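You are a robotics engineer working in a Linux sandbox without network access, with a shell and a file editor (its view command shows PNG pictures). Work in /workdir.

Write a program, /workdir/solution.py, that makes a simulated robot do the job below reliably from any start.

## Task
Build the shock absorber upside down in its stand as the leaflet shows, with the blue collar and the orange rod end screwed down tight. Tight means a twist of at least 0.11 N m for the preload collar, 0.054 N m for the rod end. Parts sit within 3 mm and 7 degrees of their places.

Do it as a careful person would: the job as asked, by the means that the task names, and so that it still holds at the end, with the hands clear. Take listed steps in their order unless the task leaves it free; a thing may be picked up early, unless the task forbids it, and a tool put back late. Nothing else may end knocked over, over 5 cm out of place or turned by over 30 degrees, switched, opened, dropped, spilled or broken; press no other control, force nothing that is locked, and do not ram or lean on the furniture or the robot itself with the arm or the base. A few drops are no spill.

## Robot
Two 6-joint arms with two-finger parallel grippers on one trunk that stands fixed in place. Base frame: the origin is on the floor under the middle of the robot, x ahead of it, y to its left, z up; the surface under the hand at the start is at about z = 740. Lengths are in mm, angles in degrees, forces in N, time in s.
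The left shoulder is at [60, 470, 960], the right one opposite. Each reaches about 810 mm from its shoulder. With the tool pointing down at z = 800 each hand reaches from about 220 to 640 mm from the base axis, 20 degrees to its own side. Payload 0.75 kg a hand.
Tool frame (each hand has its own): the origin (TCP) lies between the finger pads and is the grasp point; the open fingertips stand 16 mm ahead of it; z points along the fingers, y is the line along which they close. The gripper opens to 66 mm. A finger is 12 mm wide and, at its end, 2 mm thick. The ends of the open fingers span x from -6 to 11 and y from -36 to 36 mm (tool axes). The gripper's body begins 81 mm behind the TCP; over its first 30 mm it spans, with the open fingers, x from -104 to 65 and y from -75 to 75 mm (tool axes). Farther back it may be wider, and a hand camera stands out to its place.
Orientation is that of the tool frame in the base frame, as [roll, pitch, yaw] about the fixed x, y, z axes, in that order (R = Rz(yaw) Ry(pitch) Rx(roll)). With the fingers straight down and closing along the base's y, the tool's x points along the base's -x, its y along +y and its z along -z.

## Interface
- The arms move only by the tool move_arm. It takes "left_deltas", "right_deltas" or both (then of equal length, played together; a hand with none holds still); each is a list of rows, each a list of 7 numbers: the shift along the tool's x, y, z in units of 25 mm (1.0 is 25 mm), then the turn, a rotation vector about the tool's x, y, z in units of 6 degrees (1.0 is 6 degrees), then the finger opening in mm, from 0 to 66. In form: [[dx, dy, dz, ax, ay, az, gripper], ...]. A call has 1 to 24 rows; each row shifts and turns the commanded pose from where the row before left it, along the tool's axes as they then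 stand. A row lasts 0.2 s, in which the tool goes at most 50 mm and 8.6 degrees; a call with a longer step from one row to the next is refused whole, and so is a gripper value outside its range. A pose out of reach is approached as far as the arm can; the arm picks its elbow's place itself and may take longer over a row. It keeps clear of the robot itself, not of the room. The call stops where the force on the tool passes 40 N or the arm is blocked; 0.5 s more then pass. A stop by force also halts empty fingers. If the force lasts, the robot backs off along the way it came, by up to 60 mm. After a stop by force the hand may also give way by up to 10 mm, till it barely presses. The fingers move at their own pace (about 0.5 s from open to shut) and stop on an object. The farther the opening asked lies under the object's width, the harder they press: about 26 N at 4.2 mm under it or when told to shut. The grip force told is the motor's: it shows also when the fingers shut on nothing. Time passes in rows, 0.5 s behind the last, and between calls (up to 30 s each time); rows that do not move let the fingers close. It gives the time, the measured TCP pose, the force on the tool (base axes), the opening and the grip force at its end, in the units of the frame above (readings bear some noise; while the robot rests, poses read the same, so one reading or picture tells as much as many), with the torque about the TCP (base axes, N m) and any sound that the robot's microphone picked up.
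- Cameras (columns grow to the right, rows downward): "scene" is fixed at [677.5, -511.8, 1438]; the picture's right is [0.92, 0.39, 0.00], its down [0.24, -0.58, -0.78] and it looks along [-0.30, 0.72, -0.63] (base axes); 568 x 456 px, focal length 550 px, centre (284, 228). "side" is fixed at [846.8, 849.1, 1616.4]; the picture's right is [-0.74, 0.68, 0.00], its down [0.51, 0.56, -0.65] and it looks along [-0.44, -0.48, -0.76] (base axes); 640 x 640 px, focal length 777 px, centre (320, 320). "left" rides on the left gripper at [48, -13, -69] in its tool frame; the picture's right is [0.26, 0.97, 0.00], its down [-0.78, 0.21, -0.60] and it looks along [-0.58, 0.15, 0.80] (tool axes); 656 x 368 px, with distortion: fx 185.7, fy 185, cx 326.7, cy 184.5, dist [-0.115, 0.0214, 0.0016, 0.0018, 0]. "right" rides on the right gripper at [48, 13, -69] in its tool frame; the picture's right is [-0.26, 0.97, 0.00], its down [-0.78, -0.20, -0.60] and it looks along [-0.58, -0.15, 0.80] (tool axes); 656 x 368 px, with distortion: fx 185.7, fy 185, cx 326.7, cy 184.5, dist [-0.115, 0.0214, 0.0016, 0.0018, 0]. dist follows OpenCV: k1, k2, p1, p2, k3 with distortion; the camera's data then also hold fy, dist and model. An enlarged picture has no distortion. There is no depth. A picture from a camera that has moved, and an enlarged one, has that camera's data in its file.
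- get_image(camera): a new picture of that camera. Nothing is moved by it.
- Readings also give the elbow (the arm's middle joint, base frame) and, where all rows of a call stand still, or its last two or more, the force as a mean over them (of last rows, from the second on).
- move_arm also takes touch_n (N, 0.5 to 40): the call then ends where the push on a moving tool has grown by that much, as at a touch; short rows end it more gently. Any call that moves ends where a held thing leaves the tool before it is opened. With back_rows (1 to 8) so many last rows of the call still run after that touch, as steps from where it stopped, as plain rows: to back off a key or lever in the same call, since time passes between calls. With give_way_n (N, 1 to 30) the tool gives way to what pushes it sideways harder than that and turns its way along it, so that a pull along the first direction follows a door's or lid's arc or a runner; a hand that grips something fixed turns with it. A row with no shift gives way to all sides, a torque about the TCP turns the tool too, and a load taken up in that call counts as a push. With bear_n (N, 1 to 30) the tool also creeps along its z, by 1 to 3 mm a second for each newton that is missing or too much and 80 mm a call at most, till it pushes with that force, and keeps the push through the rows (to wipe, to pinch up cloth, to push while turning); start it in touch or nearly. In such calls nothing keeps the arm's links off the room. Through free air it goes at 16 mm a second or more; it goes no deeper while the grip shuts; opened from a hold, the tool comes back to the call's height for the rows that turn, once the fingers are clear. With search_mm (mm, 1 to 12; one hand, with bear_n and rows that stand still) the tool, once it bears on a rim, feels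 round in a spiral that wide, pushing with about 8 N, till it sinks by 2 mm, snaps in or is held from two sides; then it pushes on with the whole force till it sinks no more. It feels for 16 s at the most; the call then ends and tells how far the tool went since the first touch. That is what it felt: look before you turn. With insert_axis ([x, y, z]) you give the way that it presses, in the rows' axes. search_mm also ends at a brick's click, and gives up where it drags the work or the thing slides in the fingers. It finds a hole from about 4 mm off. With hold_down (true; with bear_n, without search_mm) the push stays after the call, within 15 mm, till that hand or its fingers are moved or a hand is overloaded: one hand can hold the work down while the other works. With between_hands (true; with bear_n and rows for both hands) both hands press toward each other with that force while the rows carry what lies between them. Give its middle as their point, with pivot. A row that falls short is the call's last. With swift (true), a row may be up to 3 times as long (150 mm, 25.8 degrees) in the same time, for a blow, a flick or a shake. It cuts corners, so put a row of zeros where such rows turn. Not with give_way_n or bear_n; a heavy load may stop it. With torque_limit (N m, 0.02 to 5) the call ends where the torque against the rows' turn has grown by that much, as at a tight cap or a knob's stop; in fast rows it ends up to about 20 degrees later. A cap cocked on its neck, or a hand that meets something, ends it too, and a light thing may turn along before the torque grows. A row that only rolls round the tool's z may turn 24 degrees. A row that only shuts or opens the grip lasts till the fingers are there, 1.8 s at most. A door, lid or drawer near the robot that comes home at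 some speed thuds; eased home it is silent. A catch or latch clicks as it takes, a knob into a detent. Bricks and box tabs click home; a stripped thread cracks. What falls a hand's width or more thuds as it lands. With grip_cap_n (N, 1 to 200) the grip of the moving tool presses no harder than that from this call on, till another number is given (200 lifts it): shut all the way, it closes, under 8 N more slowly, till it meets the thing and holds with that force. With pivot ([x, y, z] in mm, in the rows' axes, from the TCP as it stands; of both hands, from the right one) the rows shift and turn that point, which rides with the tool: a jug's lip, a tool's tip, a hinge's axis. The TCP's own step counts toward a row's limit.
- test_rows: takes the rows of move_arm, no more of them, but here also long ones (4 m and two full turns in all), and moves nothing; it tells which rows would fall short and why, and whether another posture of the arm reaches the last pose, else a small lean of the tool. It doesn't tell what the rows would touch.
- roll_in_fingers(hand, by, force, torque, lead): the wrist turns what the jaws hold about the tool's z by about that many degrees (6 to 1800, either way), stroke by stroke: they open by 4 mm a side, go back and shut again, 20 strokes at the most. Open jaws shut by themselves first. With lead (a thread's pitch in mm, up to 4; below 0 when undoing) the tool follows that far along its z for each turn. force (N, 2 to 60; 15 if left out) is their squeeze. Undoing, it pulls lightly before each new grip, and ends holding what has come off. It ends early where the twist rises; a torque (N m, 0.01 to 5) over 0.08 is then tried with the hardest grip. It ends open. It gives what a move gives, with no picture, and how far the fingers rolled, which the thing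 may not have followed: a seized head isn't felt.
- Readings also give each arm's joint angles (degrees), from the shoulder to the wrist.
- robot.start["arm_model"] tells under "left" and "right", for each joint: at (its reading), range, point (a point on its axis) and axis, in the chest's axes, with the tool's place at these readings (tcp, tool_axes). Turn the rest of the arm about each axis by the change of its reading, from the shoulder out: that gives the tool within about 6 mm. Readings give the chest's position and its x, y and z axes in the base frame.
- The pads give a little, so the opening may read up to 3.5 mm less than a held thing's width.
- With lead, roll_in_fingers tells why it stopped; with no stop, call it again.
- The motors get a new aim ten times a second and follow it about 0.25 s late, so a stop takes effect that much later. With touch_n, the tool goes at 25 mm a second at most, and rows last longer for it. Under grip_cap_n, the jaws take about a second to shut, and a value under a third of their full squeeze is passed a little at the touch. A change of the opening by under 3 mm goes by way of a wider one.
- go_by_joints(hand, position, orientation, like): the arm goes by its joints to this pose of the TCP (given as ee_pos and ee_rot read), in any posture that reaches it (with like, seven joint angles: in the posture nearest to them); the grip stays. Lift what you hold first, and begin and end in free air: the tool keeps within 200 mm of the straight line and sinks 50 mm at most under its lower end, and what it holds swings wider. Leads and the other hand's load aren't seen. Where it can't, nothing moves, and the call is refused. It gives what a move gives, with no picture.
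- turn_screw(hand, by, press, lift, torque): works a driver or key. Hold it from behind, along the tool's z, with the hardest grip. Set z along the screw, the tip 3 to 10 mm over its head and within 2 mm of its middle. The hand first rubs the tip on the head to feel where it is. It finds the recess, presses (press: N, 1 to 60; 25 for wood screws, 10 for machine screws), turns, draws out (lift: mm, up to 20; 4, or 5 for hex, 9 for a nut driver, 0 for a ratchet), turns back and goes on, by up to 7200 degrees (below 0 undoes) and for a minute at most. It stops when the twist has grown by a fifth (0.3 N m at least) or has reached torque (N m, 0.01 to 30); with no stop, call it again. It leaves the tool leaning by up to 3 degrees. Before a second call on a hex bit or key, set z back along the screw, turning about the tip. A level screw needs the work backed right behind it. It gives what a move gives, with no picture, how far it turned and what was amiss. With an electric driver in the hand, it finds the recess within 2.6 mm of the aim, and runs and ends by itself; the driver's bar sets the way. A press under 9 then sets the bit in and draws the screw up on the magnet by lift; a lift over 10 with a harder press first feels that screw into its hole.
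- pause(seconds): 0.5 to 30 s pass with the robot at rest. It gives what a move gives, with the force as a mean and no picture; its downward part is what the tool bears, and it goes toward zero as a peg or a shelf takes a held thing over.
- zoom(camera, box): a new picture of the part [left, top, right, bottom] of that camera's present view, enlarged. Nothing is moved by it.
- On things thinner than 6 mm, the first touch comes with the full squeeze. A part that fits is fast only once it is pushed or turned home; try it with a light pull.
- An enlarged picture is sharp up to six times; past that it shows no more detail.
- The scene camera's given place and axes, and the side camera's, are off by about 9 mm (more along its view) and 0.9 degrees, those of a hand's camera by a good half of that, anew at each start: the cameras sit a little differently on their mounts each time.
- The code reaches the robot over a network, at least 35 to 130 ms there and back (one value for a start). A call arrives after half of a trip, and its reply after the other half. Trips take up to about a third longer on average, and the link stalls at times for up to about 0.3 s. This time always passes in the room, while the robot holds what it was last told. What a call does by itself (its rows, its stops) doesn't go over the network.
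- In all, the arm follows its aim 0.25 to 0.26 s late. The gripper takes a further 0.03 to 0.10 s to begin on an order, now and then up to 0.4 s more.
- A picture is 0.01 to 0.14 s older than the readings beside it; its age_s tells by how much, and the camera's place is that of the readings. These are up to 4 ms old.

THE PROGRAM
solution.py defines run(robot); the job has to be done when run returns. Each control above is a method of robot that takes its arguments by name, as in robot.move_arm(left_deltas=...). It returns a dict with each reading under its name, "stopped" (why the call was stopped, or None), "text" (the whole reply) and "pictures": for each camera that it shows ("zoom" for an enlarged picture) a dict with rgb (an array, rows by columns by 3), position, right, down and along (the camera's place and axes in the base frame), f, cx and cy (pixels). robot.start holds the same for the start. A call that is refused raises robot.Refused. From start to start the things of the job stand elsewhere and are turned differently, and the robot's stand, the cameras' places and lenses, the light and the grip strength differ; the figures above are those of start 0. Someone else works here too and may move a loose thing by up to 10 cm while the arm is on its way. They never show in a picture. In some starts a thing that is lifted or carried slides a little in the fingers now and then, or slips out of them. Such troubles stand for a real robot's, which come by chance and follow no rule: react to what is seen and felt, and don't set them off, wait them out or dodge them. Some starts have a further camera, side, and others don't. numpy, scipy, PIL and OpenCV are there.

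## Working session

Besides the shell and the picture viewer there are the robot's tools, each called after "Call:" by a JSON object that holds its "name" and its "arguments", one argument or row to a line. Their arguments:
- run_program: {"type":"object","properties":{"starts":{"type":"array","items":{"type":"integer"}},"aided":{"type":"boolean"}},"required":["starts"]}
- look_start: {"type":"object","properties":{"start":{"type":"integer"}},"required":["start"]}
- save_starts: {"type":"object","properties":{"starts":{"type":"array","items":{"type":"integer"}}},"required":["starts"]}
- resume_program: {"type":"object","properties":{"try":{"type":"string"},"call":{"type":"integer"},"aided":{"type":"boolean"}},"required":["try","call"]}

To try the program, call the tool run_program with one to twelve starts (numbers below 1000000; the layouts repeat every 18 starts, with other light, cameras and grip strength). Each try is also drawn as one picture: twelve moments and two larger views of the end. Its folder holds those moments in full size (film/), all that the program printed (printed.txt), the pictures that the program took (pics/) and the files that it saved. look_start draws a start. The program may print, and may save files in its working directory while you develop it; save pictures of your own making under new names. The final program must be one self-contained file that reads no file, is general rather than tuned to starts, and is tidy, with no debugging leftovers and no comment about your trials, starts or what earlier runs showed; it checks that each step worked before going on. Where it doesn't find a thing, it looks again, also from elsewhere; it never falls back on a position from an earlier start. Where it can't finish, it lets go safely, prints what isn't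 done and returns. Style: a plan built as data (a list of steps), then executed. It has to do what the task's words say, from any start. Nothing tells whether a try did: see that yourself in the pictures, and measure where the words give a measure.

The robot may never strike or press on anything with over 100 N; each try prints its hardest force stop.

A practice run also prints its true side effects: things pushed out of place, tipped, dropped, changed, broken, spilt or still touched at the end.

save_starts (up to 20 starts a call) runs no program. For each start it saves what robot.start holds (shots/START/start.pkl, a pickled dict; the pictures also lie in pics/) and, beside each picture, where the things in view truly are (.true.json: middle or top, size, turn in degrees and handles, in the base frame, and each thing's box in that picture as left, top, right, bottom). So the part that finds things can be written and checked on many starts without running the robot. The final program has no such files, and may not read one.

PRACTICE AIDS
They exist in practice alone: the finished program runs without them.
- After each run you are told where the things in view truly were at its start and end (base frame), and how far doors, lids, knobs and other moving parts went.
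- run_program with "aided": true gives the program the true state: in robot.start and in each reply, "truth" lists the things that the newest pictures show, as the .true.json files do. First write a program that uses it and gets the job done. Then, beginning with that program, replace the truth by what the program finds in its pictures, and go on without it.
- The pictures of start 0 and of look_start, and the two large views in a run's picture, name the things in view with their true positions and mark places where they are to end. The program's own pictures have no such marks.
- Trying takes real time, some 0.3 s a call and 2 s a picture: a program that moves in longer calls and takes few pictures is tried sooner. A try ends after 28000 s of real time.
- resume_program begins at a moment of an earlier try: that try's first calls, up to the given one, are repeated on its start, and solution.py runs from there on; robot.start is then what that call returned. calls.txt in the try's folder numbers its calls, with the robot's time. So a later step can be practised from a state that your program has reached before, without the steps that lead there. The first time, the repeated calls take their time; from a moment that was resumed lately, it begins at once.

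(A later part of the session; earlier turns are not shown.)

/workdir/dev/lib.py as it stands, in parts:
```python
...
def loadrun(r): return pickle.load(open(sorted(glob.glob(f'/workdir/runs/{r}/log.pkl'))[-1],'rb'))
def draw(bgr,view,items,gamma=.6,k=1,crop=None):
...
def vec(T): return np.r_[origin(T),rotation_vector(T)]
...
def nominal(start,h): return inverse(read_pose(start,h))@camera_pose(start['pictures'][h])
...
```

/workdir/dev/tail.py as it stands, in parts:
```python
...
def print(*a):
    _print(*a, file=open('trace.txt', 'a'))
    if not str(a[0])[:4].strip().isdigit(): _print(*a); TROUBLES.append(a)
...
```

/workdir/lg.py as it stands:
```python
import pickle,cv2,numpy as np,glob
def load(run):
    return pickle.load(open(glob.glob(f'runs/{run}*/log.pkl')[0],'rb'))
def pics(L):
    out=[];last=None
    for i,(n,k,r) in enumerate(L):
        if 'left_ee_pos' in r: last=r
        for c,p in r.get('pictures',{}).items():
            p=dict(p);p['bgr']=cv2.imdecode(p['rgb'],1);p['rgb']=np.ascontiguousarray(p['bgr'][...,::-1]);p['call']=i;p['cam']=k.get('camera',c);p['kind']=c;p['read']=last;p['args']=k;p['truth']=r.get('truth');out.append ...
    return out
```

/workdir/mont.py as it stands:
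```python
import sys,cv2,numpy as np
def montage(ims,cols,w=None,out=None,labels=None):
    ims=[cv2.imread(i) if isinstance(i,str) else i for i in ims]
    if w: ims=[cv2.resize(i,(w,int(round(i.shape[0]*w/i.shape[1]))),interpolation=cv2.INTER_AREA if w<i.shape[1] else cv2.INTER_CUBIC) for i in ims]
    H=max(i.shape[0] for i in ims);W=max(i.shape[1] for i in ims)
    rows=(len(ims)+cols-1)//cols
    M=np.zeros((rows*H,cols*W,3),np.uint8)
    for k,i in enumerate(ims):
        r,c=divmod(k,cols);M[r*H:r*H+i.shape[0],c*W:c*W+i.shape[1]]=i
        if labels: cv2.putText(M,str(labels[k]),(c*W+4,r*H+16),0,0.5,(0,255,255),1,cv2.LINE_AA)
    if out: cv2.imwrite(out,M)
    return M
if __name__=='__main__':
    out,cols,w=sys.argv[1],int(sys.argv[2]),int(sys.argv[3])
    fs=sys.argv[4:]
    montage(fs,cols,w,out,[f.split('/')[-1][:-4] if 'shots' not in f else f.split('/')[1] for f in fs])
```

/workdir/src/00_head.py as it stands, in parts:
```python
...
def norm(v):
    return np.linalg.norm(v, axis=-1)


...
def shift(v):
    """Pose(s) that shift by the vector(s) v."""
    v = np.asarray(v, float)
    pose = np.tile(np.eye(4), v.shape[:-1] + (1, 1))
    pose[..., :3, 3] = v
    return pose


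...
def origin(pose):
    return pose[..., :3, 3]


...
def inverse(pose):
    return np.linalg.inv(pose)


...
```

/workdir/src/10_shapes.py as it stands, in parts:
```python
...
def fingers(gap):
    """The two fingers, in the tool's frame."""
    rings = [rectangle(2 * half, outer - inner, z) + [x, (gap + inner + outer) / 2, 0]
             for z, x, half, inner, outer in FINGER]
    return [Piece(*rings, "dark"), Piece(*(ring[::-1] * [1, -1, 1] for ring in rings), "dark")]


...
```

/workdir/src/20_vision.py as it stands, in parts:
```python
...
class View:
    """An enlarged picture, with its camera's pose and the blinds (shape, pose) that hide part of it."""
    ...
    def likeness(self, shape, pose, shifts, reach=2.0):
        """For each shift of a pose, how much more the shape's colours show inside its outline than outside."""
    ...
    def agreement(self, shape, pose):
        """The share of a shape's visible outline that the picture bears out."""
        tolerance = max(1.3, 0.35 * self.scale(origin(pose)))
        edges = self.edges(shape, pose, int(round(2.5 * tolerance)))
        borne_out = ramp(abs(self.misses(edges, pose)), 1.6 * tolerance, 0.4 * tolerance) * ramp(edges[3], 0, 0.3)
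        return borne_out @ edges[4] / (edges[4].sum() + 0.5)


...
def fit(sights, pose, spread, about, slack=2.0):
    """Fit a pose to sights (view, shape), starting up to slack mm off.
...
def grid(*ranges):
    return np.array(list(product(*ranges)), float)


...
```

```bash
cd /workdir/dev; export OMP_NUM_THREADS=1 OPENBLAS_NUM_THREADS=1; cat > mt_pack.py <<'E'
from lib import *
out={}
try: out=pickle.load(open('mounts.pkl','rb'))
except Exception: pass
for d in sorted(glob.glob('/workdir/runs/0[2-9][0-9]_start*')):
    r=d.split('/')[-1]
    if int(r[:3])<25 or (r,'left') in out or not os.path.exists(d+'/log.pkl'): continue
    L=loadrun(r)
    for h in ('left','right'):
        c=[i for i,l in enumerate(L) if l[0]=='zoom' and l[1]['camera']==h and l[1]['box']==[207,90,447,230]]
        if not c: continue
        nxt=next(i for i in range(c[-1]+1,len(L)) if L[i][0]=='zoom' and L[i][1]['camera']==h)
        gaps=[next(l[2][h+'_finger_gap'] for l in L[i::-1] if h+'_finger_gap' in l[2]) for i in c]
        out[r,h]=dict(told=nominal(L[0][2],h),found=inverse(L[nxt][2]['tool'])@L[nxt][2]['camera'],pics=[L[i][2]['pictures']['zoom'] for i in c],gaps=gaps,calls=c,lens={k:v for k,v in L[0][2]['pictures'][h].items() if k!='rgb'})
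pickle.dump(out,open('mounts.pkl','wb'))
for (r,h),m in out.items():
    if h=='left': print(r,h,len(m['calls']),vec(m['found']@inverse(m['told']))[3:],origin(m['found'])-origin(m['told']),origin(m['found']),m['gaps'])
E
python mt_pack.py
```

```text
025_start72 left 3 [ 0.32  0.02 -0.27] [ 0.63 -1.34 -1.19] [ 48.31 -13.98 -70.63] [23.9, 44.8, 66.1]
025_start73 left 3 [0.06 0.36 0.05] [ 0.06 -0.4   4.91] [ 48.15 -13.01 -64.65] [24.2, 45.2, 66.0]
025_start74 left 3 [0.03 0.56 0.62] [-1.03 -1.5  -9.02] [ 46.81 -13.5  -78.46] [24.3, 45.3, 66.0]
025_start75 left 3 [-0.   -0.16  0.09] [-5.63 -7.33  3.61] [ 42.28 -20.04 -65.97] [24.4, 45.4, 66.0]
025_start76 left 3 [-0.54  0.18 -0.51] [ 0.46 -0.15 -6.28] [ 48.52 -12.87 -75.62] [24.2, 45.2, 66.0]
025_start77 left 3 [-0.1   0.44  0.32] [-2.48 -1.64 -0.75] [ 45.03 -14.49 -70.19] [23.8, 44.5, 65.6]
025_start80 left 3 [-0.41 -0.43 -0.19] [-1.16  1.32 -1.03] [ 46.62 -11.82 -70.48] [24.2, 45.2, 65.9]
025_start81 left 3 [-0.06  0.31 -0.04] [ 0.2   6.78 -2.65] [ 48.16  -5.93 -72.59] [24.0, 45.2, 66.0]
025_start83 left 3 [ 0.58  0.59 -0.09] [-0.31  0.94  0.29] [ 47.47 -11.47 -69.47] [24.2, 45.2, 66.0]
025_start85 left 3 [ 0.4   0.26 -0.21] [ 5.58 -1.09  0.96] [ 53.34 -13.79 -68.61] [24.5, 45.5, 66.0]
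025_start86 left 3 [-0.3   0.37  0.01] [ 6.35  2.06 -2.84] [ 54.03 -10.57 -72.38] [24.1, 45.1, 66.0]
025_start89 left 3 [-0.54  0.3   0.17] [-5.45 -2.96  1.15] [ 42.32 -15.81 -68.24] [23.6, 44.5, 65.5]
027_start104 left 3 [ 0.05  0.09 -0.13] [ 0.98 -4.78 -0.4 ] [ 48.79 -17.31 -69.96] [23.8, 44.7, 65.8]
027_start73 left 3 [0.05 0.36 0.04] [ 0.06 -0.41  4.91] [ 48.14 -13.02 -64.65] [24.2, 45.2, 66.0]
027_start78 left 3 [ 0.36  0.23 -0.39] [-2.52  0.43  6.61] [ 45.11 -12.59 -63.08] [24.2, 45.3, 66.0]
027_start79 left 3 [ 0.52 -0.03 -0.14] [-0.08 -0.25  2.91] [ 47.45 -12.7  -66.95] [24.0, 44.9, 66.0]
027_start81 left 3 [-0.06  0.31 -0.04] [ 0.2   6.78 -2.65] [ 48.16  -5.93 -72.59] [24.0, 45.2, 66.0]
027_start82 left 3 [0.07 0.23 0.17] [ 5.49 -1.71 -5.4 ] [ 53.98 -14.29 -74.89] [23.6, 44.6, 65.7]
027_start84 left 3 [-0.18  0.35 -0.3 ] [-4.91  1.95  7.44] [ 42.94 -10.32 -62.  ] [23.8, 44.8, 65.8]
027_start85 left 3 [ 0.41  0.26 -0.21] [ 5.58 -1.09  0.94] [ 53.34 -13.78 -68.63] [24.5, 45.5, 66.0]
027_start87 left 3 [-0.12  0.02  0.34] [-3.49 -1.67  5.56] [ 44.57 -14.69 -64.18] [23.7, 44.7, 65.5]
027_start88 left 3 [0.11 0.4  0.37] [-2.58 -0.19 10.13] [ 45.58 -12.89 -59.54] [24.3, 45.3, 66.0]
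027_start89 left 3 [-0.54  0.3   0.17] [-5.45 -2.96  1.15] [ 42.32 -15.82 -68.23] [23.6, 44.5, 65.5]
027_start90 left 3 [ 0.34  0.06 -0.05] [ 6.54  4.19 -2.71] [ 54.42  -7.85 -72.35] [23.9, 45.0, 66.1]
028_start108 left 3 [-0.45 -0.11  0.24] [-3.24 -1.72 -3.69] [ 44.59 -14.3  -73.22] [23.8, 44.9, 65.9]
028_start110 left 3 [-0.05  0.17 -0.16] [ 5.25 -5.47 -6.41] [ 52.49 -17.96 -76.26] [24.3, 45.3, 65.9]
028_start111 left 3 [0.19 0.38 0.83] [-7.34 -2.    3.16] [ 40.09 -15.03 -66.42] [24.1, 45.1, 65.9]
028_start112 left 3 [ 0.18 -0.06  0.25] [ 5.85 -1.14 -5.02] [ 53.59 -13.64 -74.46] [23.9, 45.0, 65.8]
028_start113 left 3 [-0.35  0.19 -0.47] [-5.53  8.   -3.03] [ 43.1   -5.28 -72.16] [23.9, 45.0, 66.0]
028_start114 left 3 [0.24 0.56 0.4 ] [-5.46 -0.63  6.69] [ 42.55 -13.2  -62.82] [23.6, 44.8, 65.6]
028_start116 left 3 [-0.27  0.22 -0.27] [-2.85  6.09  5.47] [ 44.75  -6.49 -63.75] [24.6, 44.6, 65.7]
028_start118 left 3 [ 0.23  0.4  -0.27] [-3.75 -0.85  6.01] [ 44.21 -13.29 -63.51] [24.3, 45.2, 66.1]
028_start119 left 3 [0.   0.33 0.61] [-1.28 -0.57  3.54] [ 46.12 -13.4  -66.02] [24.0, 45.2, 66.0]
028_start121 left 3 [0.02 0.32 0.53] [ 4.78  3.54 -0.44] [ 52.73  -9.31 -70.05] [24.4, 45.4, 66.0]
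028_start122 left 3 [-0.08  0.47 -0.08] [-6.72 -0.35  3.6 ] [ 40.47 -12.78 -66.34] [24.4, 45.2, 66.0]
028_start123 left 3 [-0.37  0.48 -0.14] [-1.11 -0.38  0.02] [ 46.68 -12.99 -69.65] [24.1, 45.1, 66.0]
029_start105 left 3 [0.28 0.1  0.19] [ 0.58  1.45 -1.63] [ 47.96 -11.28 -71.27] [24.1, 44.9, 66.0]
029_start106 left 3 [ 0.65  0.31 -0.51] [-2.45 -0.63  4.1 ] [ 45.39 -12.84 -65.62] [24.0, 44.8, 66.0]
029_start107 left 3 [-0.71  0.14  0.19] [-6.72  4.    4.47] [ 41.19  -8.27 -65.14] [24.1, 45.2, 66.1]
029_start108 left 3 [-0.46 -0.11  0.23] [-3.24 -1.73 -3.68] [ 44.59 -14.31 -73.21] [23.8, 44.9, 65.9]
029_start109 left 3 [ 0.66  0.39 -0.18] [ 8.58 -3.   -7.23] [ 56.72 -15.48 -76.9 ] [24.1, 45.2, 66.0]
029_start110 left 3 [-0.05  0.17 -0.16] [ 5.25 -5.47 -6.41] [ 52.49 -17.96 -76.26] [24.3, 45.3, 65.9]
029_start111 left 3 [0.19 0.38 0.83] [-7.34 -2.    3.16] [ 40.09 -15.03 -66.42] [24.1, 45.1, 65.9]
029_start115 left 3 [ 0.3  -0.36 -0.72] [-9.61  2.15  6.7 ] [ 38.69 -10.43 -62.71] [24.0, 45.1, 65.9]
029_start117 left 3 [ 0.34  0.31 -0.25] [-0.55 -0.36  1.32] [ 47.21 -13.57 -68.43] [24.0, 45.0, 66.0]
029_start120 left 3 [-0.02  0.16 -0.18] [ 2.72 -7.51 -8.13] [ 50.35 -20.15 -77.49] [24.1, 45.1, 66.1]
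029_start122 left 3 [-0.08  0.47 -0.08] [-6.72 -0.35  3.61] [ 40.47 -12.78 -66.33] [24.4, 45.2, 66.0]
029_start96 left 3 [-0.17 -0.41 -0.06] [-8.1   0.63  7.05] [ 39.78 -11.91 -62.48] [24.2, 44.9, 65.9]
```

```bash
cd /workdir/dev; export OMP_NUM_THREADS=1 OPENBLAS_NUM_THREADS=1; cat > mt.py <<'E'
from lib import *
M=pickle.load(open('mounts.pkl','rb'))
def sights(m):
    S=[]
    for p,g in zip(m['pics'][-3:],m['gaps'][-3:]):
        p=dict(p);bgr=cv2.imdecode(p['rgb'],1);p['rgb']=bgr[...,::-1];v=View(p,np.eye(4));v.bgr=bgr;S.append((v,fingers(g)))
    return S
if __name__=='__main__':
    A={k:[v.agreement(s,inverse(m['found'])) for v,s in sights(m)] for k,m in M.items()}
    for k in sorted(A,key=lambda k:np.mean(A[k]))[:14]: print(k,np.array(A[k]))
    print(np.median([np.mean(a) for a in A.values()]))
    ims=[];lab=[]
    for k in [('029_start107','left'),('029_start117','left')]:
        for v,s in sights(M[k]): ims.append(draw(v.bgr,v,[(s,inverse(M[k]['found']))],.6));lab.append(k[0])
    cv2.imwrite('/workdir/v/a.jpg',np.vstack([np.hstack(ims[:3]),np.hstack(ims[3:])]))
E
python mt.py
```

```text
('029_start107', 'left') [0.54 0.66 0.61]
('029_start120', 'right') [0.81 0.86 0.95]
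('027_start90', 'left') [0.89 0.95 0.85]
('029_start120', 'left') [0.83 0.96 0.92]
('029_start115', 'left') [0.97 0.87 0.87]
('029_start96', 'left') [0.92 0.93 0.88]
('028_start116', 'right') [0.82 0.95 0.96]
('025_start85', 'right') [0.88 0.92 0.94]
('027_start73', 'right') [0.93 0.91 0.9 ]
('027_start82', 'left') [0.92 0.93 0.89]
('027_start104', 'left') [0.87 0.91 0.97]
('025_start73', 'right') [0.92 0.91 0.92]
('027_start85', 'right') [0.9  0.93 0.93]
('025_start81', 'right') [0.86 0.96 0.93]
0.9394662813636405
```

View /workdir/v/a.jpg

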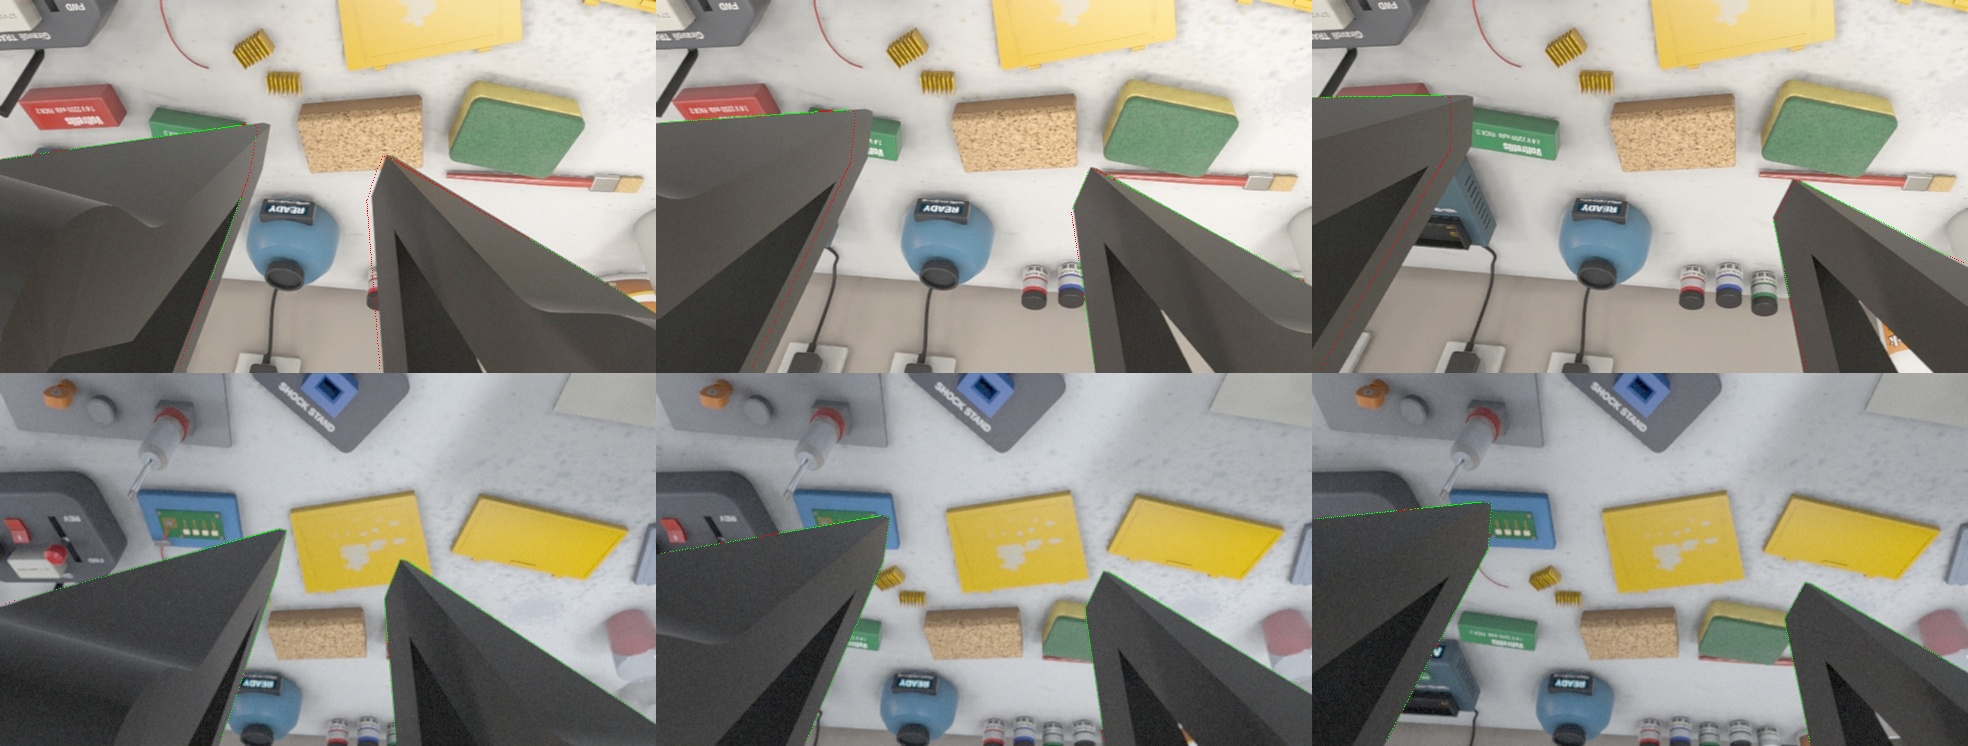

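```bash
cd /workdir/dev; export OMP_NUM_THREADS=1 OPENBLAS_NUM_THREADS=1; cat > mt2.py <<'E'
from mt import *
keys=[k for k in M if k[0][:3] in sys.argv[1].split(',')]
for k in keys:
    m=M[k];S=sights(m);t0=time.time()
    shifts = grid(range(-18, 19, 3), range(-18, 19, 3), range(-27, 28, 3))
    told=inverse(m['told']);sc=sum(v.likeness(s,told,shifts) for v,s in S);t1=time.time()
    out=[]
    for j in np.argsort(-sc)[:6]:
        tool=shift(shifts[j])@told
        tool=fit(S,tool,np.array([8,8,8,.7,.7,.7]),tool,3);a=np.mean([v.agreement(s,tool) for v,s in S])
        out.append(f'{a:.2f}/{norm(origin(inverse(tool))-origin(m["found"])):.1f}/{norm(origin(m["found"]@tool)):.1f}')
    print(k,f'{t1-t0:.1f} {time.time()-t1:.1f}',*out,flush=True)
E
(python mt2.py 029 > /tmp/a.txt &  python mt2.py 028,027 > /tmp/b.txt; wait); cat /tmp/a.txt /tmp/b.txt
```

```text
('029_start105', 'left') 0.2 0.6 0.94/0.0/0.0 0.94/0.0/0.0 0.94/0.0/0.0 0.94/0.0/0.0 0.94/0.0/0.0 0.94/0.0/0.0
('029_start105', 'right') 0.2 0.6 0.95/0.0/0.0 0.95/0.0/0.0 0.95/0.0/0.0 0.95/0.0/0.0 0.95/0.0/0.0 0.95/0.0/0.0
('029_start106', 'left') 0.2 0.7 0.95/0.0/0.0 0.95/0.0/0.0 0.95/0.0/0.0 0.95/0.0/0.0 0.95/0.0/0.0 0.95/0.0/0.0
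('029_start106', 'right') 0.2 0.7 0.93/0.0/0.0 0.93/0.0/0.0 0.93/0.0/0.0 0.93/0.0/0.0 0.93/0.0/0.0 0.93/0.0/0.0
('029_start107', 'left') 0.2 0.8 0.60/0.0/0.0 0.95/6.4/6.6 0.95/6.4/6.6 0.95/6.4/6.6 0.95/6.4/6.6 0.95/6.4/6.6
('029_start107', 'right') 0.2 0.7 0.94/0.0/0.0 0.94/0.0/0.0 0.94/0.0/0.0 0.94/0.0/0.0 0.94/0.0/0.0 0.94/0.0/0.0
('029_start108', 'left') 0.2 0.6 0.93/0.0/0.0 0.93/0.0/0.0 0.93/0.0/0.0 0.93/0.0/0.0 0.93/0.0/0.0 0.93/0.0/0.0
('029_start108', 'right') 0.2 0.7 0.96/0.0/0.0 0.96/0.0/0.0 0.96/0.0/0.0 0.96/0.0/0.0 0.96/0.0/0.0 0.96/0.0/0.0
('029_start109', 'left') 0.2 0.5 0.94/0.0/0.0 0.94/0.0/0.0 0.94/0.0/0.0 0.94/0.0/0.0 0.94/0.0/0.0 0.94/0.0/0.0
('029_start109', 'right') 0.2 0.6 0.96/0.0/0.0 0.96/0.0/0.0 0.96/0.0/0.0 0.96/0.0/0.0 0.96/0.0/0.0 0.96/0.0/0.0
('029_start110', 'left') 0.2 0.6 0.92/0.0/0.0 0.92/0.0/0.0 0.92/0.0/0.0 0.92/0.0/0.0 0.92/0.0/0.0 0.92/0.0/0.0
('029_start110', 'right') 0.2 0.6 0.92/0.0/0.0 0.92/0.0/0.0 0.92/0.0/0.0 0.92/0.0/0.0 0.92/0.0/0.0 0.92/0.0/0.0
('029_start111', 'left') 0.2 0.6 0.98/0.0/0.0 0.98/0.0/0.0 0.98/0.0/0.0 0.98/0.0/0.0 0.98/0.0/0.0 0.98/0.0/0.0
('029_start111', 'right') 0.2 0.6 0.93/0.0/0.0 0.93/0.0/0.0 0.93/0.0/0.0 0.93/0.0/0.0 0.93/0.0/0.0 0.93/0.0/0.0
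('029_start115', 'left') 0.2 0.7 0.90/0.0/0.0 0.90/0.0/0.0 0.90/0.0/0.0 0.90/0.0/0.0 0.90/0.0/0.0 0.90/0.0/0.0
('029_start115', 'right') 0.2 0.6 0.95/0.0/0.0 0.96/0.0/0.0 0.96/0.0/0.0 0.96/0.0/0.0 0.96/0.0/0.0 0.96/0.0/0.0
('029_start117', 'left') 0.2 0.6 0.94/0.0/0.0 0.94/0.0/0.0 0.94/0.0/0.0 0.94/0.0/0.0 0.94/0.0/0.0 0.94/0.0/0.0
('029_start117', 'right') 0.2 0.6 0.93/0.0/0.0 0.93/0.0/0.0 0.93/0.0/0.0 0.93/0.0/0.0 0.93/0.0/0.0 0.93/0.0/0.0
('029_start120', 'left') 0.2 0.6 0.90/0.0/0.0 0.90/0.0/0.0 0.90/0.0/0.0 0.90/0.0/0.0 0.90/0.0/0.0 0.90/0.0/0.0
('029_start120', 'right') 0.2 0.7 0.87/0.0/0.0 0.88/0.0/0.0 0.62/7.0/7.1 0.87/0.0/0.0 0.88/0.0/0.0 0.87/0.0/0.0
('029_start122', 'left') 0.2 0.8 0.97/0.0/0.0 0.97/0.0/0.0 0.97/0.0/0.0 0.97/0.0/0.0 0.97/0.0/0.0 0.61/9.6/9.8
('029_start122', 'right') 0.2 0.6 0.94/0.0/0.0 0.94/0.0/0.0 0.94/0.0/0.0 0.94/0.0/0.0 0.94/0.0/0.0 0.94/0.0/0.0
('029_start96', 'left') 0.2 0.7 0.91/0.0/0.0 0.91/0.0/0.0 0.91/0.0/0.0 0.91/0.0/0.0 0.91/0.0/0.0 0.91/0.0/0.0
('029_start96', 'right') 0.2 0.7 0.94/0.0/0.0 0.94/0.0/0.0 0.94/0.0/0.0 0.94/0.0/0.0 0.94/0.0/0.0 0.94/0.0/0.0
('027_start104', 'left') 0.2 0.6 0.92/0.0/0.0 0.92/0.0/0.0 0.92/0.0/0.0 0.92/0.0/0.0 0.92/0.0/0.0 0.92/0.0/0.0
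('027_start104', 'right') 0.2 0.6 0.95/0.0/0.0 0.95/0.0/0.0 0.95/0.0/0.0 0.95/0.0/0.0 0.95/0.0/0.0 0.95/0.0/0.0
('027_start73', 'left') 0.2 0.6 0.96/0.0/0.0 0.96/0.0/0.0 0.96/0.0/0.0 0.96/0.0/0.0 0.96/0.0/0.0 0.96/0.0/0.0
('027_start73', 'right') 0.2 0.8 0.91/0.0/0.0 0.91/0.0/0.0 0.91/0.0/0.0 0.91/0.0/0.0 0.62/6.7/6.9 0.91/0.0/0.0
('027_start78', 'left') 0.2 0.6 0.94/0.0/0.0 0.94/0.0/0.0 0.94/0.0/0.0 0.94/0.0/0.0 0.94/0.0/0.0 0.94/0.0/0.0
('027_start78', 'right') 0.2 0.6 0.94/0.0/0.0 0.94/0.0/0.0 0.94/0.0/0.0 0.94/0.0/0.0 0.94/0.0/0.0 0.94/0.0/0.0
('027_start79', 'left') 0.2 0.6 0.95/0.0/0.0 0.95/0.0/0.0 0.95/0.0/0.0 0.95/0.0/0.0 0.95/0.0/0.0 0.95/0.0/0.0
('027_start79', 'right') 0.2 0.6 0.95/0.0/0.0 0.95/0.0/0.0 0.95/0.0/0.0 0.95/0.0/0.0 0.95/0.0/0.0 0.95/0.0/0.0
('027_start81', 'left') 0.2 0.6 0.93/0.0/0.0 0.93/0.0/0.0 0.93/0.0/0.0 0.93/0.0/0.0 0.93/0.0/0.0 0.93/0.0/0.0
('027_start81', 'right') 0.2 0.6 0.93/0.0/0.0 0.93/0.0/0.0 0.93/0.0/0.0 0.93/0.0/0.0 0.93/0.0/0.0 0.93/0.0/0.0
('027_start82', 'left') 0.2 0.6 0.91/0.0/0.0 0.91/0.0/0.0 0.91/0.0/0.0 0.92/0.0/0.0 0.92/0.0/0.0 0.91/0.0/0.0
('027_start82', 'right') 0.2 0.6 0.95/0.0/0.0 0.95/0.0/0.0 0.95/0.0/0.0 0.95/0.0/0.0 0.95/0.0/0.0 0.95/0.0/0.0
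('027_start84', 'left') 0.2 0.6 0.93/0.0/0.0 0.93/0.0/0.0 0.93/0.0/0.0 0.93/0.0/0.0 0.93/0.0/0.0 0.93/0.0/0.0
('027_start84', 'right') 0.2 0.5 0.95/0.0/0.0 0.95/0.0/0.0 0.95/0.0/0.0 0.95/0.0/0.0 0.95/0.0/0.0 0.95/0.0/0.0
('027_start85', 'left') 0.2 0.5 0.95/0.0/0.0 0.95/0.0/0.0 0.95/0.0/0.0 0.95/0.0/0.0 0.95/0.0/0.0 0.95/0.0/0.0
('027_start85', 'right') 0.2 0.5 0.92/0.0/0.0 0.92/0.0/0.0 0.92/0.0/0.0 0.92/0.0/0.0 0.92/0.0/0.0 0.92/0.0/0.0
('027_start87', 'left') 0.2 0.6 0.94/0.0/0.0 0.94/0.0/0.0 0.94/0.0/0.0 0.94/0.0/0.0 0.94/0.0/0.0 0.94/0.0/0.0
('027_start87', 'right') 0.2 0.6 0.95/0.0/0.0 0.95/0.0/0.0 0.95/0.0/0.0 0.95/0.0/0.0 0.95/0.0/0.0 0.95/0.0/0.0
('027_start88', 'left') 0.2 0.6 0.96/0.0/0.0 0.96/0.0/0.0 0.96/0.0/0.0 0.96/0.0/0.0 0.96/0.0/0.0 0.96/0.0/0.0
('027_start88', 'right') 0.2 0.6 0.97/0.0/0.0 0.97/0.0/0.0 0.97/0.0/0.0 0.97/0.0/0.0 0.97/0.0/0.0 0.97/0.0/0.0
('027_start89', 'left') 0.2 0.7 0.94/0.0/0.0 0.94/0.0/0.0 0.94/0.0/0.0 0.94/0.0/0.0 0.94/0.0/0.0 0.94/0.0/0.0
('027_start89', 'right') 0.2 0.6 0.93/0.0/0.0 0.93/0.0/0.0 0.93/0.0/0.0 0.93/0.0/0.0 0.93/0.0/0.0 0.93/0.0/0.0
('027_start90', 'left') 0.2 0.6 0.89/0.0/0.0 0.90/0.0/0.0 0.89/0.0/0.0 0.90/0.0/0.0 0.90/0.0/0.0 0.90/0.0/0.0
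('027_start90', 'right') 0.2 0.6 0.96/0.0/0.0 0.96/0.0/0.0 0.96/0.0/0.0 0.96/0.0/0.0 0.96/0.0/0.0 0.96/0.0/0.0
('028_start108', 'left') 0.2 0.7 0.93/0.0/0.0 0.93/0.0/0.0 0.93/0.0/0.0 0.93/0.0/0.0 0.93/0.0/0.0 0.93/0.0/0.0
('028_start108', 'right') 0.2 0.7 0.96/0.0/0.0 0.97/0.0/0.0 0.96/0.0/0.0 0.96/0.0/0.0 0.96/0.0/0.0 0.96/0.0/0.0
('028_start110', 'left') 0.1 0.5 0.92/0.0/0.0 0.92/0.0/0.0 0.92/0.0/0.0 0.92/0.0/0.0 0.92/0.0/0.0 0.92/0.0/0.0
('028_start110', 'right') 0.1 0.5 0.92/0.0/0.0 0.92/0.0/0.0 0.92/0.0/0.0 0.92/0.0/0.0 0.92/0.0/0.0 0.92/0.0/0.0
('028_start111', 'left') 0.1 0.6 0.98/0.0/0.0 0.98/0.0/0.0 0.98/0.0/0.0 0.98/0.0/0.0 0.98/0.0/0.0 0.98/0.0/0.0
('028_start111', 'right') 0.1 0.5 0.93/0.0/0.0 0.93/0.0/0.0 0.93/0.0/0.0 0.93/0.0/0.0 0.93/0.0/0.0 0.93/0.0/0.0
('028_start112', 'left') 0.1 0.5 0.95/0.0/0.0 0.95/0.0/0.0 0.95/0.0/0.0 0.95/0.0/0.0 0.95/0.0/0.0 0.95/0.0/0.0
('028_start112', 'right') 0.1 0.7 0.94/0.0/0.0 0.94/0.0/0.0 0.94/0.0/0.0 0.94/0.0/0.0 0.94/0.0/0.0 0.94/0.0/0.0
('028_start113', 'left') 0.1 0.6 0.95/0.0/0.0 0.95/0.0/0.0 0.95/0.0/0.0 0.95/0.0/0.0 0.95/0.0/0.0 0.95/0.0/0.0
('028_start113', 'right') 0.2 0.5 0.94/0.0/0.0 0.95/0.0/0.0 0.95/0.0/0.0 0.95/0.0/0.0 0.95/0.0/0.0 0.95/0.0/0.0
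('028_start114', 'left') 0.2 0.7 0.94/0.0/0.0 0.94/0.0/0.0 0.94/0.0/0.0 0.94/0.0/0.0 0.94/0.0/0.0 0.94/0.0/0.0
('028_start114', 'right') 0.1 0.6 0.93/0.0/0.0 0.93/0.0/0.0 0.93/0.0/0.0 0.93/0.0/0.0 0.93/0.0/0.0 0.93/0.0/0.0
('028_start116', 'left') 0.1 0.6 0.94/0.0/0.0 0.95/0.0/0.0 0.95/0.0/0.0 0.95/0.0/0.0 0.95/0.0/0.0 0.94/0.0/0.0
('028_start116', 'right') 0.1 0.5 0.91/0.0/0.0 0.91/0.0/0.0 0.91/0.0/0.0 0.91/0.0/0.0 0.91/0.0/0.0 0.91/0.0/0.0
('028_start118', 'left') 0.1 0.6 0.92/0.0/0.0 0.92/0.0/0.0 0.92/0.0/0.0 0.92/0.0/0.0 0.92/0.0/0.0 0.92/0.0/0.0
('028_start118', 'right') 0.2 0.8 0.93/0.0/0.0 0.93/0.0/0.0 0.93/0.0/0.0 0.57/9.2/9.4 0.93/0.0/0.0 0.93/0.0/0.0
('028_start119', 'left') 0.2 0.6 0.95/0.0/0.0 0.95/0.0/0.0 0.95/0.0/0.0 0.95/0.0/0.0 0.95/0.0/0.0 0.95/0.0/0.0
('028_start119', 'right') 0.2 0.7 0.96/0.0/0.0 0.96/0.0/0.0 0.96/0.0/0.0 0.96/0.0/0.0 0.96/0.0/0.0 0.96/0.0/0.0
('028_start121', 'left') 0.1 0.5 0.96/0.0/0.0 0.96/0.0/0.0 0.96/0.0/0.0 0.96/0.0/0.0 0.96/0.0/0.0 0.96/0.0/0.0
('028_start121', 'right') 0.1 0.6 0.96/0.0/0.0 0.96/0.0/0.0 0.96/0.0/0.0 0.96/0.0/0.0 0.96/0.0/0.0 0.96/0.0/0.0
('028_start122', 'left') 0.2 0.8 0.97/0.0/0.0 0.97/0.0/0.0 0.97/0.0/0.0 0.97/0.0/0.0 0.97/0.0/0.0 0.61/9.3/9.5
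('028_start122', 'right') 0.1 0.6 0.93/0.0/0.0 0.93/0.0/0.0 0.93/0.0/0.0 0.93/0.0/0.0 0.93/0.0/0.0 0.93/0.0/0.0
('028_start123', 'left') 0.2 0.6 0.95/0.0/0.0 0.95/0.0/0.0 0.95/0.0/0.0 0.95/0.0/0.0 0.95/0.0/0.0 0.95/0.0/0.0
('028_start123', 'right') 0.2 0.7 0.97/0.0/0.0 0.97/0.0/0.0 0.97/0.0/0.0 0.97/0.0/0.0 0.97/0.0/0.0 0.97/0.0/0.0
```

```bash
cd /workdir; cat src/50_bench.py; sed -n 258,268p src/60_job.py
```

```text
# ------------------------------------------------------ the bench, planning

def skin(shape, spacing):
    """Points spread over the sides and tops of a shape."""
    points = []
    for piece in (piece for piece in shape if not piece.flat):
        rings = piece.corners.reshape(2, -1, 3)
        sides = np.roll(rings, -1, 1) - rings

        def shares(length):
            return np.linspace(0, 1, int(length.max() / spacing) + 2)[:, None, None]

        lower, upper = ((ring + shares(norm(sides)) * side).reshape(-1, 3) for ring, side in zip(rings, sides))
        points += [upper + shares(norm(way)) * way for way in (lower - upper, upper.mean(0) - upper)]
    points = np.vstack([each.reshape(-1, 3) for each in points])
    points = points[np.argsort(-points[:, 2], kind="stable")]
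    return points[np.unique(np.round(points / spacing), axis=0, return_index=True)[1]]


def upright(pose):
    return angle_between(axis_of(pose), Z) < 5


def levelled(pose):
    return shift([*origin(pose)[:2], TABLE]) @ turn(Z, yaw_of(pose))


def squared_up(kind, pose):
    """A thing's pose with a slight tilt taken out, and with its own y axis level if it is round."""
    axis = axis_of(pose) * (-1 if kind.reversible and axis_of(pose)[2] < 0 else 1)
    tilt = angle_between(axis, Z)
    tilt -= wrap(tilt, 90) * (abs(wrap(tilt, 90)) < 7 or tilt < 15 and kind.height < 30 and not kind.may_lean())
    frame = turn(Z, heading(axis)) @ turn(Y, tilt)
    if len(kind.yaws) > 1:
        frame = turn(swing(axis, axis_of(frame))) @ shift(-origin(pose)) @ pose
    return shift(kind.middle(pose)) @ frame @ shift(-Z * kind.height / 2)


def hovering(poses, height):
    """Tool poses raised, and drawn aside so that the camera sees past what the fingers hold."""
    return shift(Z * height - 22 * unit(poses[..., :3, 0] * [1, 1, 0])) @ poses


def backed(poses, distance):
    return poses @ shift(-Z * distance)


def leans(kind, least, most):
    """The hand's angles to a thing's axis; on a lying body, those from which the camera sees the tab."""
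    angles = dict.fromkeys(side * lean for lean in range(least, most + 1, 5) for side in (-1, 1))
    return [angle for angle in angles if kind is not BODY or angle <= HANDLING[BODY].lean]


@dataclass
class Grasp:
    """A way to take a thing: place is the thing's pose, grip the tool's pose in the thing's frame."""

    cost: float
    arm: Arm = None
    place: np.ndarray = None
    grip: np.ndarray = None
    direct: bool = True         # whether it goes straight to its place, or is set down first


class Bench:
    """What is known to be on the bench, and the search for poses that keep clear of it."""

    CELL = 5
    ROWS, COLUMNS = np.arange(180, 680, CELL), np.arange(-480, 480, CELL)
    CELLS = grid(ROWS, COLUMNS, [TABLE])
    SKINS = {kind: skin(kind.shape[kind is HOLDER:], 15 if kind is LEAFLET else 5)
             for kind in (STAND, HOLDER, LEAFLET, *PARTS)}

    def __init__(self):
        self.places = {}
        self.built = []
        self.builder = None
        self.lifted_from = np.eye(4)
        self.room = np.zeros(len(self.CELLS))
        self.clutter = np.zeros((0, 3))

    def blinds(self, *but):
        return [(kind.shape, pose) for kind, pose in self.places.items() if kind in PARTS and kind not in but]

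    def over(self, kind, points, margin):
        """Which points lie over a thing, or within margin of that."""
        if kind not in self.places:
            return np.zeros(points.shape[:-1], bool)
        frame = levelled(self.places[kind])
        corners = carry(inverse(frame) @ self.places[kind], kind.corners())[:, :2]
        local = carry(inverse(frame), points)[..., :2]
        return ((local > corners.min(0) - margin) & (local < corners.max(0) + margin)).all(-1)

    def floor(self, points, margin=1.5):
        return TABLE + np.maximum(6.0 * self.over(HOLDER, points, margin), 14.0 * self.over(STAND, points, margin))

    def rested(self, kind, pose):
        """A part's pose, squared up, and set on the floor under it unless it is aslant."""
        pose = squared_up(kind, pose)
        lowest = carry(pose, kind.corners())[:, 2].min()
        floors = self.floor(kind.middle(pose) + grid((-4, 4), (-4, 4), [0]), 0)
        aslant = abs(wrap(angle_between(axis_of(pose), Z), 90)) > 1
        level = np.clip(lowest, TABLE, TABLE + 6) if aslant else floors[abs(floors - lowest).argmin()]
        return shift(Z * (level + kind.corners()[:, 2].min() * abs(axis_of(pose)[2]) - lowest)) @ pose

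    def chart(self, views):
        """Map the bare bench and, with a guess at its height, whatever else lies there."""
        seen, bare, coloured = np.zeros((3, len(self.CELLS)), bool)
        for view in views:
            shown, pixels = view.shows(self.CELLS), view.project(self.CELLS)[None]
            seen |= shown
            bare |= shown & (sample(view.colour("bench"), pixels)[0] > 0.5)
            coloured |= shown & (sample(view.colour("yellow") + view.colour("blue"), pixels)[0] > 0.5)
        known = np.any([self.over(kind, self.CELLS, 10) for kind in self.places], 0)

        def patches(cells):
            image = cells.reshape(len(self.ROWS), -1).astype(np.uint8)
            return cv2.morphologyEx(image, cv2.MORPH_OPEN, np.ones((3, 3), np.uint8))

        self.room = self.CELL * cv2.distanceTransform(1 - patches(~bare & ~known), cv2.DIST_L2, 5).ravel()
        clutter = patches(seen & ~bare & ~known)
        clutter[1::2] = clutter[:, 1::2] = 0
        clutter = clutter.ravel() > 0
        self.clutter = np.vstack([self.CELLS[clutter] + 12 * Z, self.CELLS[clutter & ~coloured] + 42 * Z])

    def clearance(self, arm, angles, opening, points, load=()):
        """How near the hand, its load (pieces in the tool's frame) and the arm come to points, up to 40 mm."""
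        pieces = gripper(opening) + list(load)
        normals = np.vstack([piece.normals for piece in pieces])
        offsets = np.concatenate([piece.offsets + 4 * (piece.middle[2] < -70) for piece in pieces])
        high = points[points[:, 2] > TABLE + 100]
        result = []
        for elbow, pose in zip(*arm.linkage.joints(angles)):
            local = (points - origin(pose)) @ pose[:3, :3]
            local = local[(local[:, 2] < (100 if load else 40)) & (norm(local[:, :2]) < 150)]
            nearest = (local @ normals.T - offsets).reshape(-1, 6).max(1).min(initial=40)
            wrist = carry(pose, -Z * arm.linkage.tool)
            for a, b, radius in ((arm.linkage.shoulder, elbow, 45), (elbow, wrist, 35)):
                along = np.clip((high - a) @ (b - a) / norm(b - a) ** 2, 0, 1)
                nearest = (norm(high - a - np.outer(along, b - a)) - radius).min(initial=nearest)
            result.append(nearest)
        return np.array(result)

    def solids(self, *but):
        return np.vstack([np.zeros((0, 3))] + [carry(pose, self.SKINS[kind])
                                               for kind, pose in self.places.items() if kind not in but])

    def cost(self, arm, poses, opening, *but):
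        """How awkward and how tight tool poses are; infinite where they are impossible."""
        angles = arm.linkage.angles(poses.reshape(-1, 4, 4))
        corners = np.vstack([piece.corners for piece in gripper(opening)])
        placed = carry(poses.reshape(-1, 4, 4), corners)
        above = placed[..., 2] - self.floor(placed) - np.where(corners[:, 2] > 0, 0, 6)
        cost = arm.strain(angles) + np.where(above.min(1) > -0.7, 2 * ramp(above.min(1), 1.2, -0.7), np.inf)
        leaflet = self.solids(*(kind for kind in self.places if kind is not LEAFLET))
        for points, least, ample, weight in ((leaflet, 4, 35, 4), (self.solids(LEAFLET, *but), 0.3, 9, 4),
                                             (self.clutter, -np.inf, 14, 8)):
            possible = np.isfinite(cost)
            if possible.any():
                clear = self.clearance(arm, angles[possible], opening, points)
                cost[possible] += np.where(clear > least, weight * ramp(clear, ample, max(least, -6)) ** 2, np.inf)
        return cost.reshape(poses.shape[:-2])

    def route(self, arm, goal):
        """Joint angles that lead to a pose: directly where there is room, else straight up and over the top."""
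        load = []
        if arm.load:
            load = [slab(0, arm.load.height, 2 * arm.load.radius, 2 * arm.load.radius, at=arm.load_pose)]
        corners = np.vstack([piece.corners for piece in gripper(arm.gap) + load])
        points = np.vstack([self.solids(), self.clutter + 20 * Z])

        def through(poses, fineness):
            stops = arm.linkage.angles(np.array(poses))
            rows = (abs(np.diff(stops, axis=0)) @ [0.3, 0.3, 0.2, 0.15, 0.15, 0.15] * fineness).astype(int) + 1
            return np.vstack([np.linspace(a, b, n + 1)[1:] for a, b, n in zip(stops, stops[1:], rows)])

        def shortfall(poses):
            """How much room is lacking on a way; less is asked for near its ends."""
            path = through(poses[:1] + poses, 3)
            tools = arm.linkage.pose(path)
            clear = np.min([self.clearance(arm, path, arm.gap, points, load), arm.trunk_gap(path) + 20,
                            carry(tools, corners)[..., 2].min(1) - TABLE - 6], 0)
            wanted = [max(2, clear[end] - 2) + 0.15 * norm(origin(tools - tools[end])) for end in (0, -1)]
            return (np.minimum(np.min(wanted, 0), 22) - clear).max()

        rise, routes = [arm.pose], []
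        for height in np.arange(min(origin(arm.pose)[2], origin(goal)[2]), 1130, 30):
            if height > origin(arm.pose)[2]:
                rise.append(arm.raised(arm.pose, height))
            rest = [arm.raised(goal, height), goal] if height > origin(goal)[2] else [goal]
            routes.append((shortfall(rise[-1:] + rest), through(rise + rest, 1)))
            if routes[-1][0] <= 0:
                break
        lacking, path = min(routes, key=lambda route: route[0])
        if lacking > 18:
            arm.snags.append(goal)
            raise Trouble(f"there is no free way for the {arm.hand} arm")
        return path

    def seated(self, kind):
        """The pose that a part has in its place."""
        if kind is BODY or BODY not in self.built:
            return self.places[STAND] @ shift(Z * HANDLING[kind].level)
        return self.places[BODY] @ shift(Z * (HANDLING[kind].level - HANDLING[BODY].level))

    def way_in(self, kind):
        """How far over its place a part meets the slot or the tip of the shaft."""
        return (STAND.height if kind is BODY else HANDLING[BODY].level + BODY.height) - HANDLING[kind].level

    def mounting_costs(self, arm, kind, grips):
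        """The turns in which a part can go to its place, and the cost of each with each grip."""
        handling = HANDLING[kind]
        targets = self.seated(kind) @ turn(Z, np.arange(0, 360, 180 if kind is BODY else 15))
        down = shift(Z * handling.thread) @ targets[:, None] @ grips
        entry = shift(Z * (self.way_in(kind) + 10)) @ targets[:, None] @ grips
        stages = [down, entry, hovering(entry, 8)]
        if kind is ROD_END:
            stages = [arm.reaching(stage) for stage in stages + [down @ turn(Z, angle) for angle in (30, 60, 90)]]
        return targets, np.max([self.cost(arm, stage, handling.opening(), kind) for stage in stages], 0)

    def bare_spots(self, arm, kind):
        """Up to four (point, cost) where an arm could leave a part for the builder."""
        usable = (self.room >= 20) & (self.builder.distance(self.CELLS) < 572) & (self.CELLS[:, 0] > 255)
        cells, room = self.CELLS[usable], self.room[usable]
        for margin in range(60, 15, -10):
            for other in (other for other in self.places if other is not kind):
                taken = self.over(other, cells, margin + (60 if other is LEAFLET else -5 if other is HOLDER else 5))
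                room = np.where(taken, np.minimum(room, margin - 10), room)
        costs = (6 * ramp(room, 55, 10) ** 2 + 2 * ramp(self.builder.distance(cells), 520, 572) ** 2
                 + 4 * ramp(arm.distance(cells), 540, 720)
                 + norm(cells - origin(self.places.get(kind, self.lifted_from))) / 200)
        costs[room < 20] = np.inf
        spots = []
        while len(spots) < 4 and np.isfinite(costs).any():
            spots.append((cells[costs.argmin()], costs.min()))
            costs[norm(cells - spots[-1][0]) < 50] = np.inf
        if not spots:
            raise Trouble(f"there is no room to set the {kind.name} down")
        return spots

    def resting_costs(self, arm, kind, grips):
        """Poses for a part on the bare bench, and the cost of each with each grip.

        They are upright if the grip allows; else the part lies so that the next grip gets it further.
        """
        handling, lean, across = HANDLING[kind], angle_between(axis_of(grips[0]), -Z), grips[0, :3, 1]
        stands = lean < 70
        tilts = np.arange(-handling.rights, handling.rights + 1, 10) if stands else (-90, 90) if lean < 150 else (180,)
        ways = list(product(self.bare_spots(arm, kind), range(0, 360, 30), np.radians(tilts)))
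        targets = np.array([shift(spot + Z * (kind.radius * abs(np.sin(tilt)) + kind.height * abs(np.cos(tilt)) / 2))
                            @ turn(Z, yaw) @ turn(across, np.degrees(tilt)) @ shift(-Z * kind.height / 2)
                            for (spot, _), yaw, tilt in ways])
        extra = np.array([cost + 14 * abs(tilt) * stands for (_, cost), _, tilt in ways])
        if not stands:
            later = np.vstack([handling.grips(lean, 2) for lean in leans(kind, tilts[-1] - 35, tilts[-1] - 35)])
            later = targets[:, None] @ later[abs(later[:, :3, 1] @ across) > 0.99]
            extra += self.cost(self.builder, later, handling.opening(), kind).min(1)
        down = targets[:, None] @ grips
        above = arm.strain(arm.linkage.angles(hovering(down, 50)))
        return targets, np.maximum(self.cost(arm, down, handling.opening(), kind), above) + extra[:, None]

    def grasp(self, arm, kind, placing_costs, least_lean, most_lean):
        """The cheapest way for an arm to take a thing, counting what it then costs to put it down."""
        handling, place = HANDLING[kind], squared_up(kind, self.places[kind])
        ends = [place]
        if kind.reversible and axis_of(place)[2] < 0.5:
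            ends.append(place @ shift(Z * kind.height) @ DOWN)
        best = Grasp(np.inf)
        for lean, shallower, end in product(leans(kind, least_lean, most_lean), (0, 2, 4), ends):
            extra = (wrap(lean, 90 if least_lean else 360) / 18) ** 2 + 0.6 * shallower
            if extra >= best.cost:
                continue
            grips = handling.grips(lean, shallower)
            tools = end @ grips
            stages = (tools, backed(tools, 25), backed(tools, 90), shift(Z * 35) @ tools)
            costs = np.max([self.cost(arm, stage, handling.opening(), kind) for stage in stages], 0)
            costs += extra + (np.degrees(tools[:, 2, 1]) / 7) ** 2 + (handling.width(grips) - handling.widths[1]) / 2
            if costs.min() < best.cost:
                keyed = kind is BODY and placing_costs == self.mounting_costs
                costs += placing_costs(arm, kind, grips if keyed else grips[:1])[1].min(0)
            if costs.min() < best.cost:
                best = Grasp(costs.min(), arm, end, grips[costs.argmin()])
        return best

    def rolling_costs(self, kind, place):
        """The builder's upright grips on a threaded part, from its first tool roll to its last, and their costs."""
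        tool = shift(carry(place, Z * HANDLING[kind].hold) + Z * PAD_Z) @ turn(Z, yaw_of(place)) @ DOWN
        tool = self.builder.reaching(tool)
        roll = self.builder.linkage.angles(tool)[5] - self.builder.offsets[5]
        tools = tool @ turn(Z, np.arange(np.ceil(-16.2 - roll / 10), 17 - roll / 10) * 10)
        costs = self.cost(self.builder, tools, HANDLING[kind].opening(), STAND, *PARTS)
        return tools, costs + angle_between(axis_of(tool), -Z)

    def stroke(self, kind):
        """The tool's pose at the start of a long, free stroke on a part on the shock, and the stroke's angle."""
        tools, costs = self.rolling_costs(kind, self.places[kind])
        sides = np.round(abs(wrap(yaw_of(tools) - yaw_of(self.places[kind]), 180)) / 10)
        extra = np.select([sides == 0, sides == 9], [0, 2], np.inf) if kind is ROD_END else 0 * sides
        cost, first, last = min((costs[first:last + 1].max() + extra[first] + 100 / (last - first), first, last)
                                for last in range(len(tools)) for first in range(last - 2))
        if not np.isfinite(cost):
            raise Trouble(f"there is no room to turn the {kind.name}")
        return tools[first], 10 * (last - first)

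    def viewpoints(self):
        """Up to three poses from which the builder can look down on the shock, the handiest first."""
        arm = self.builder
        poses = hovering(self.rolling_costs(ROD_END, self.seated(ROD_END))[0], 30)
        poses = np.array([arm.raised(pose, 0) for pose in poses])
        rolls = arm.linkage.angles(poses)[:, 5]
        costs = self.cost(arm, poses, 66, STAND, *PARTS) + abs(rolls - arm.angles[5]) / 100
        chosen = []
        while len(chosen) < 3 and np.isfinite(costs).any():
            chosen.append(poses[costs.argmin()])
            costs[abs(rolls - rolls[costs.argmin()]) < 45] = np.inf
        return chosen

    def stand_shift(self):
        """The shift of the stand, none or 36 mm, that gives the builder room and reach to screw."""
        stand = self.places[STAND]
        others = np.vstack([self.solids(STAND), self.clutter, carry(self.places[HOLDER], skin(HOLDER.shape, 10))])
        others = others[others[:, 2] < TABLE + 20]

        def cost(way):
            place = shift(way) @ stand
            room = norm(np.maximum(abs(carry(inverse(place), others)[:, :2]) - [44, 32], 0)).min() - 4
            rolling = [np.minimum(self.rolling_costs(kind, place @ shift(Z * HANDLING[kind].level))[1], 10).mean()
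                       for kind in (COLLAR, ROD_END)]
            return sum(rolling) + (3.5 + 6 * ramp(room, 10, 0) if way.any() else 0)

        ways = [np.zeros(3)]
        if cost(ways[0]) > 3.5:
            ways += list(carry(turn(Z, np.arange(0, 360, 15)), X * 36))
        return min(ways, key=cost)


                if kind is BODY:
                    self.align_with_holder(arm)
                continue
            arm.move(backed(grasp.place @ grasp.grip, 28))
            moved = self.examine(arm, kind, kind.may_lean())
            if moved < 5:
                return grasp
        raise Trouble(f"the {kind.name} does not stay put")

    def align_with_holder(self, arm):
        """A body standing in the holder hides its tab, which lies along the holder."""
```

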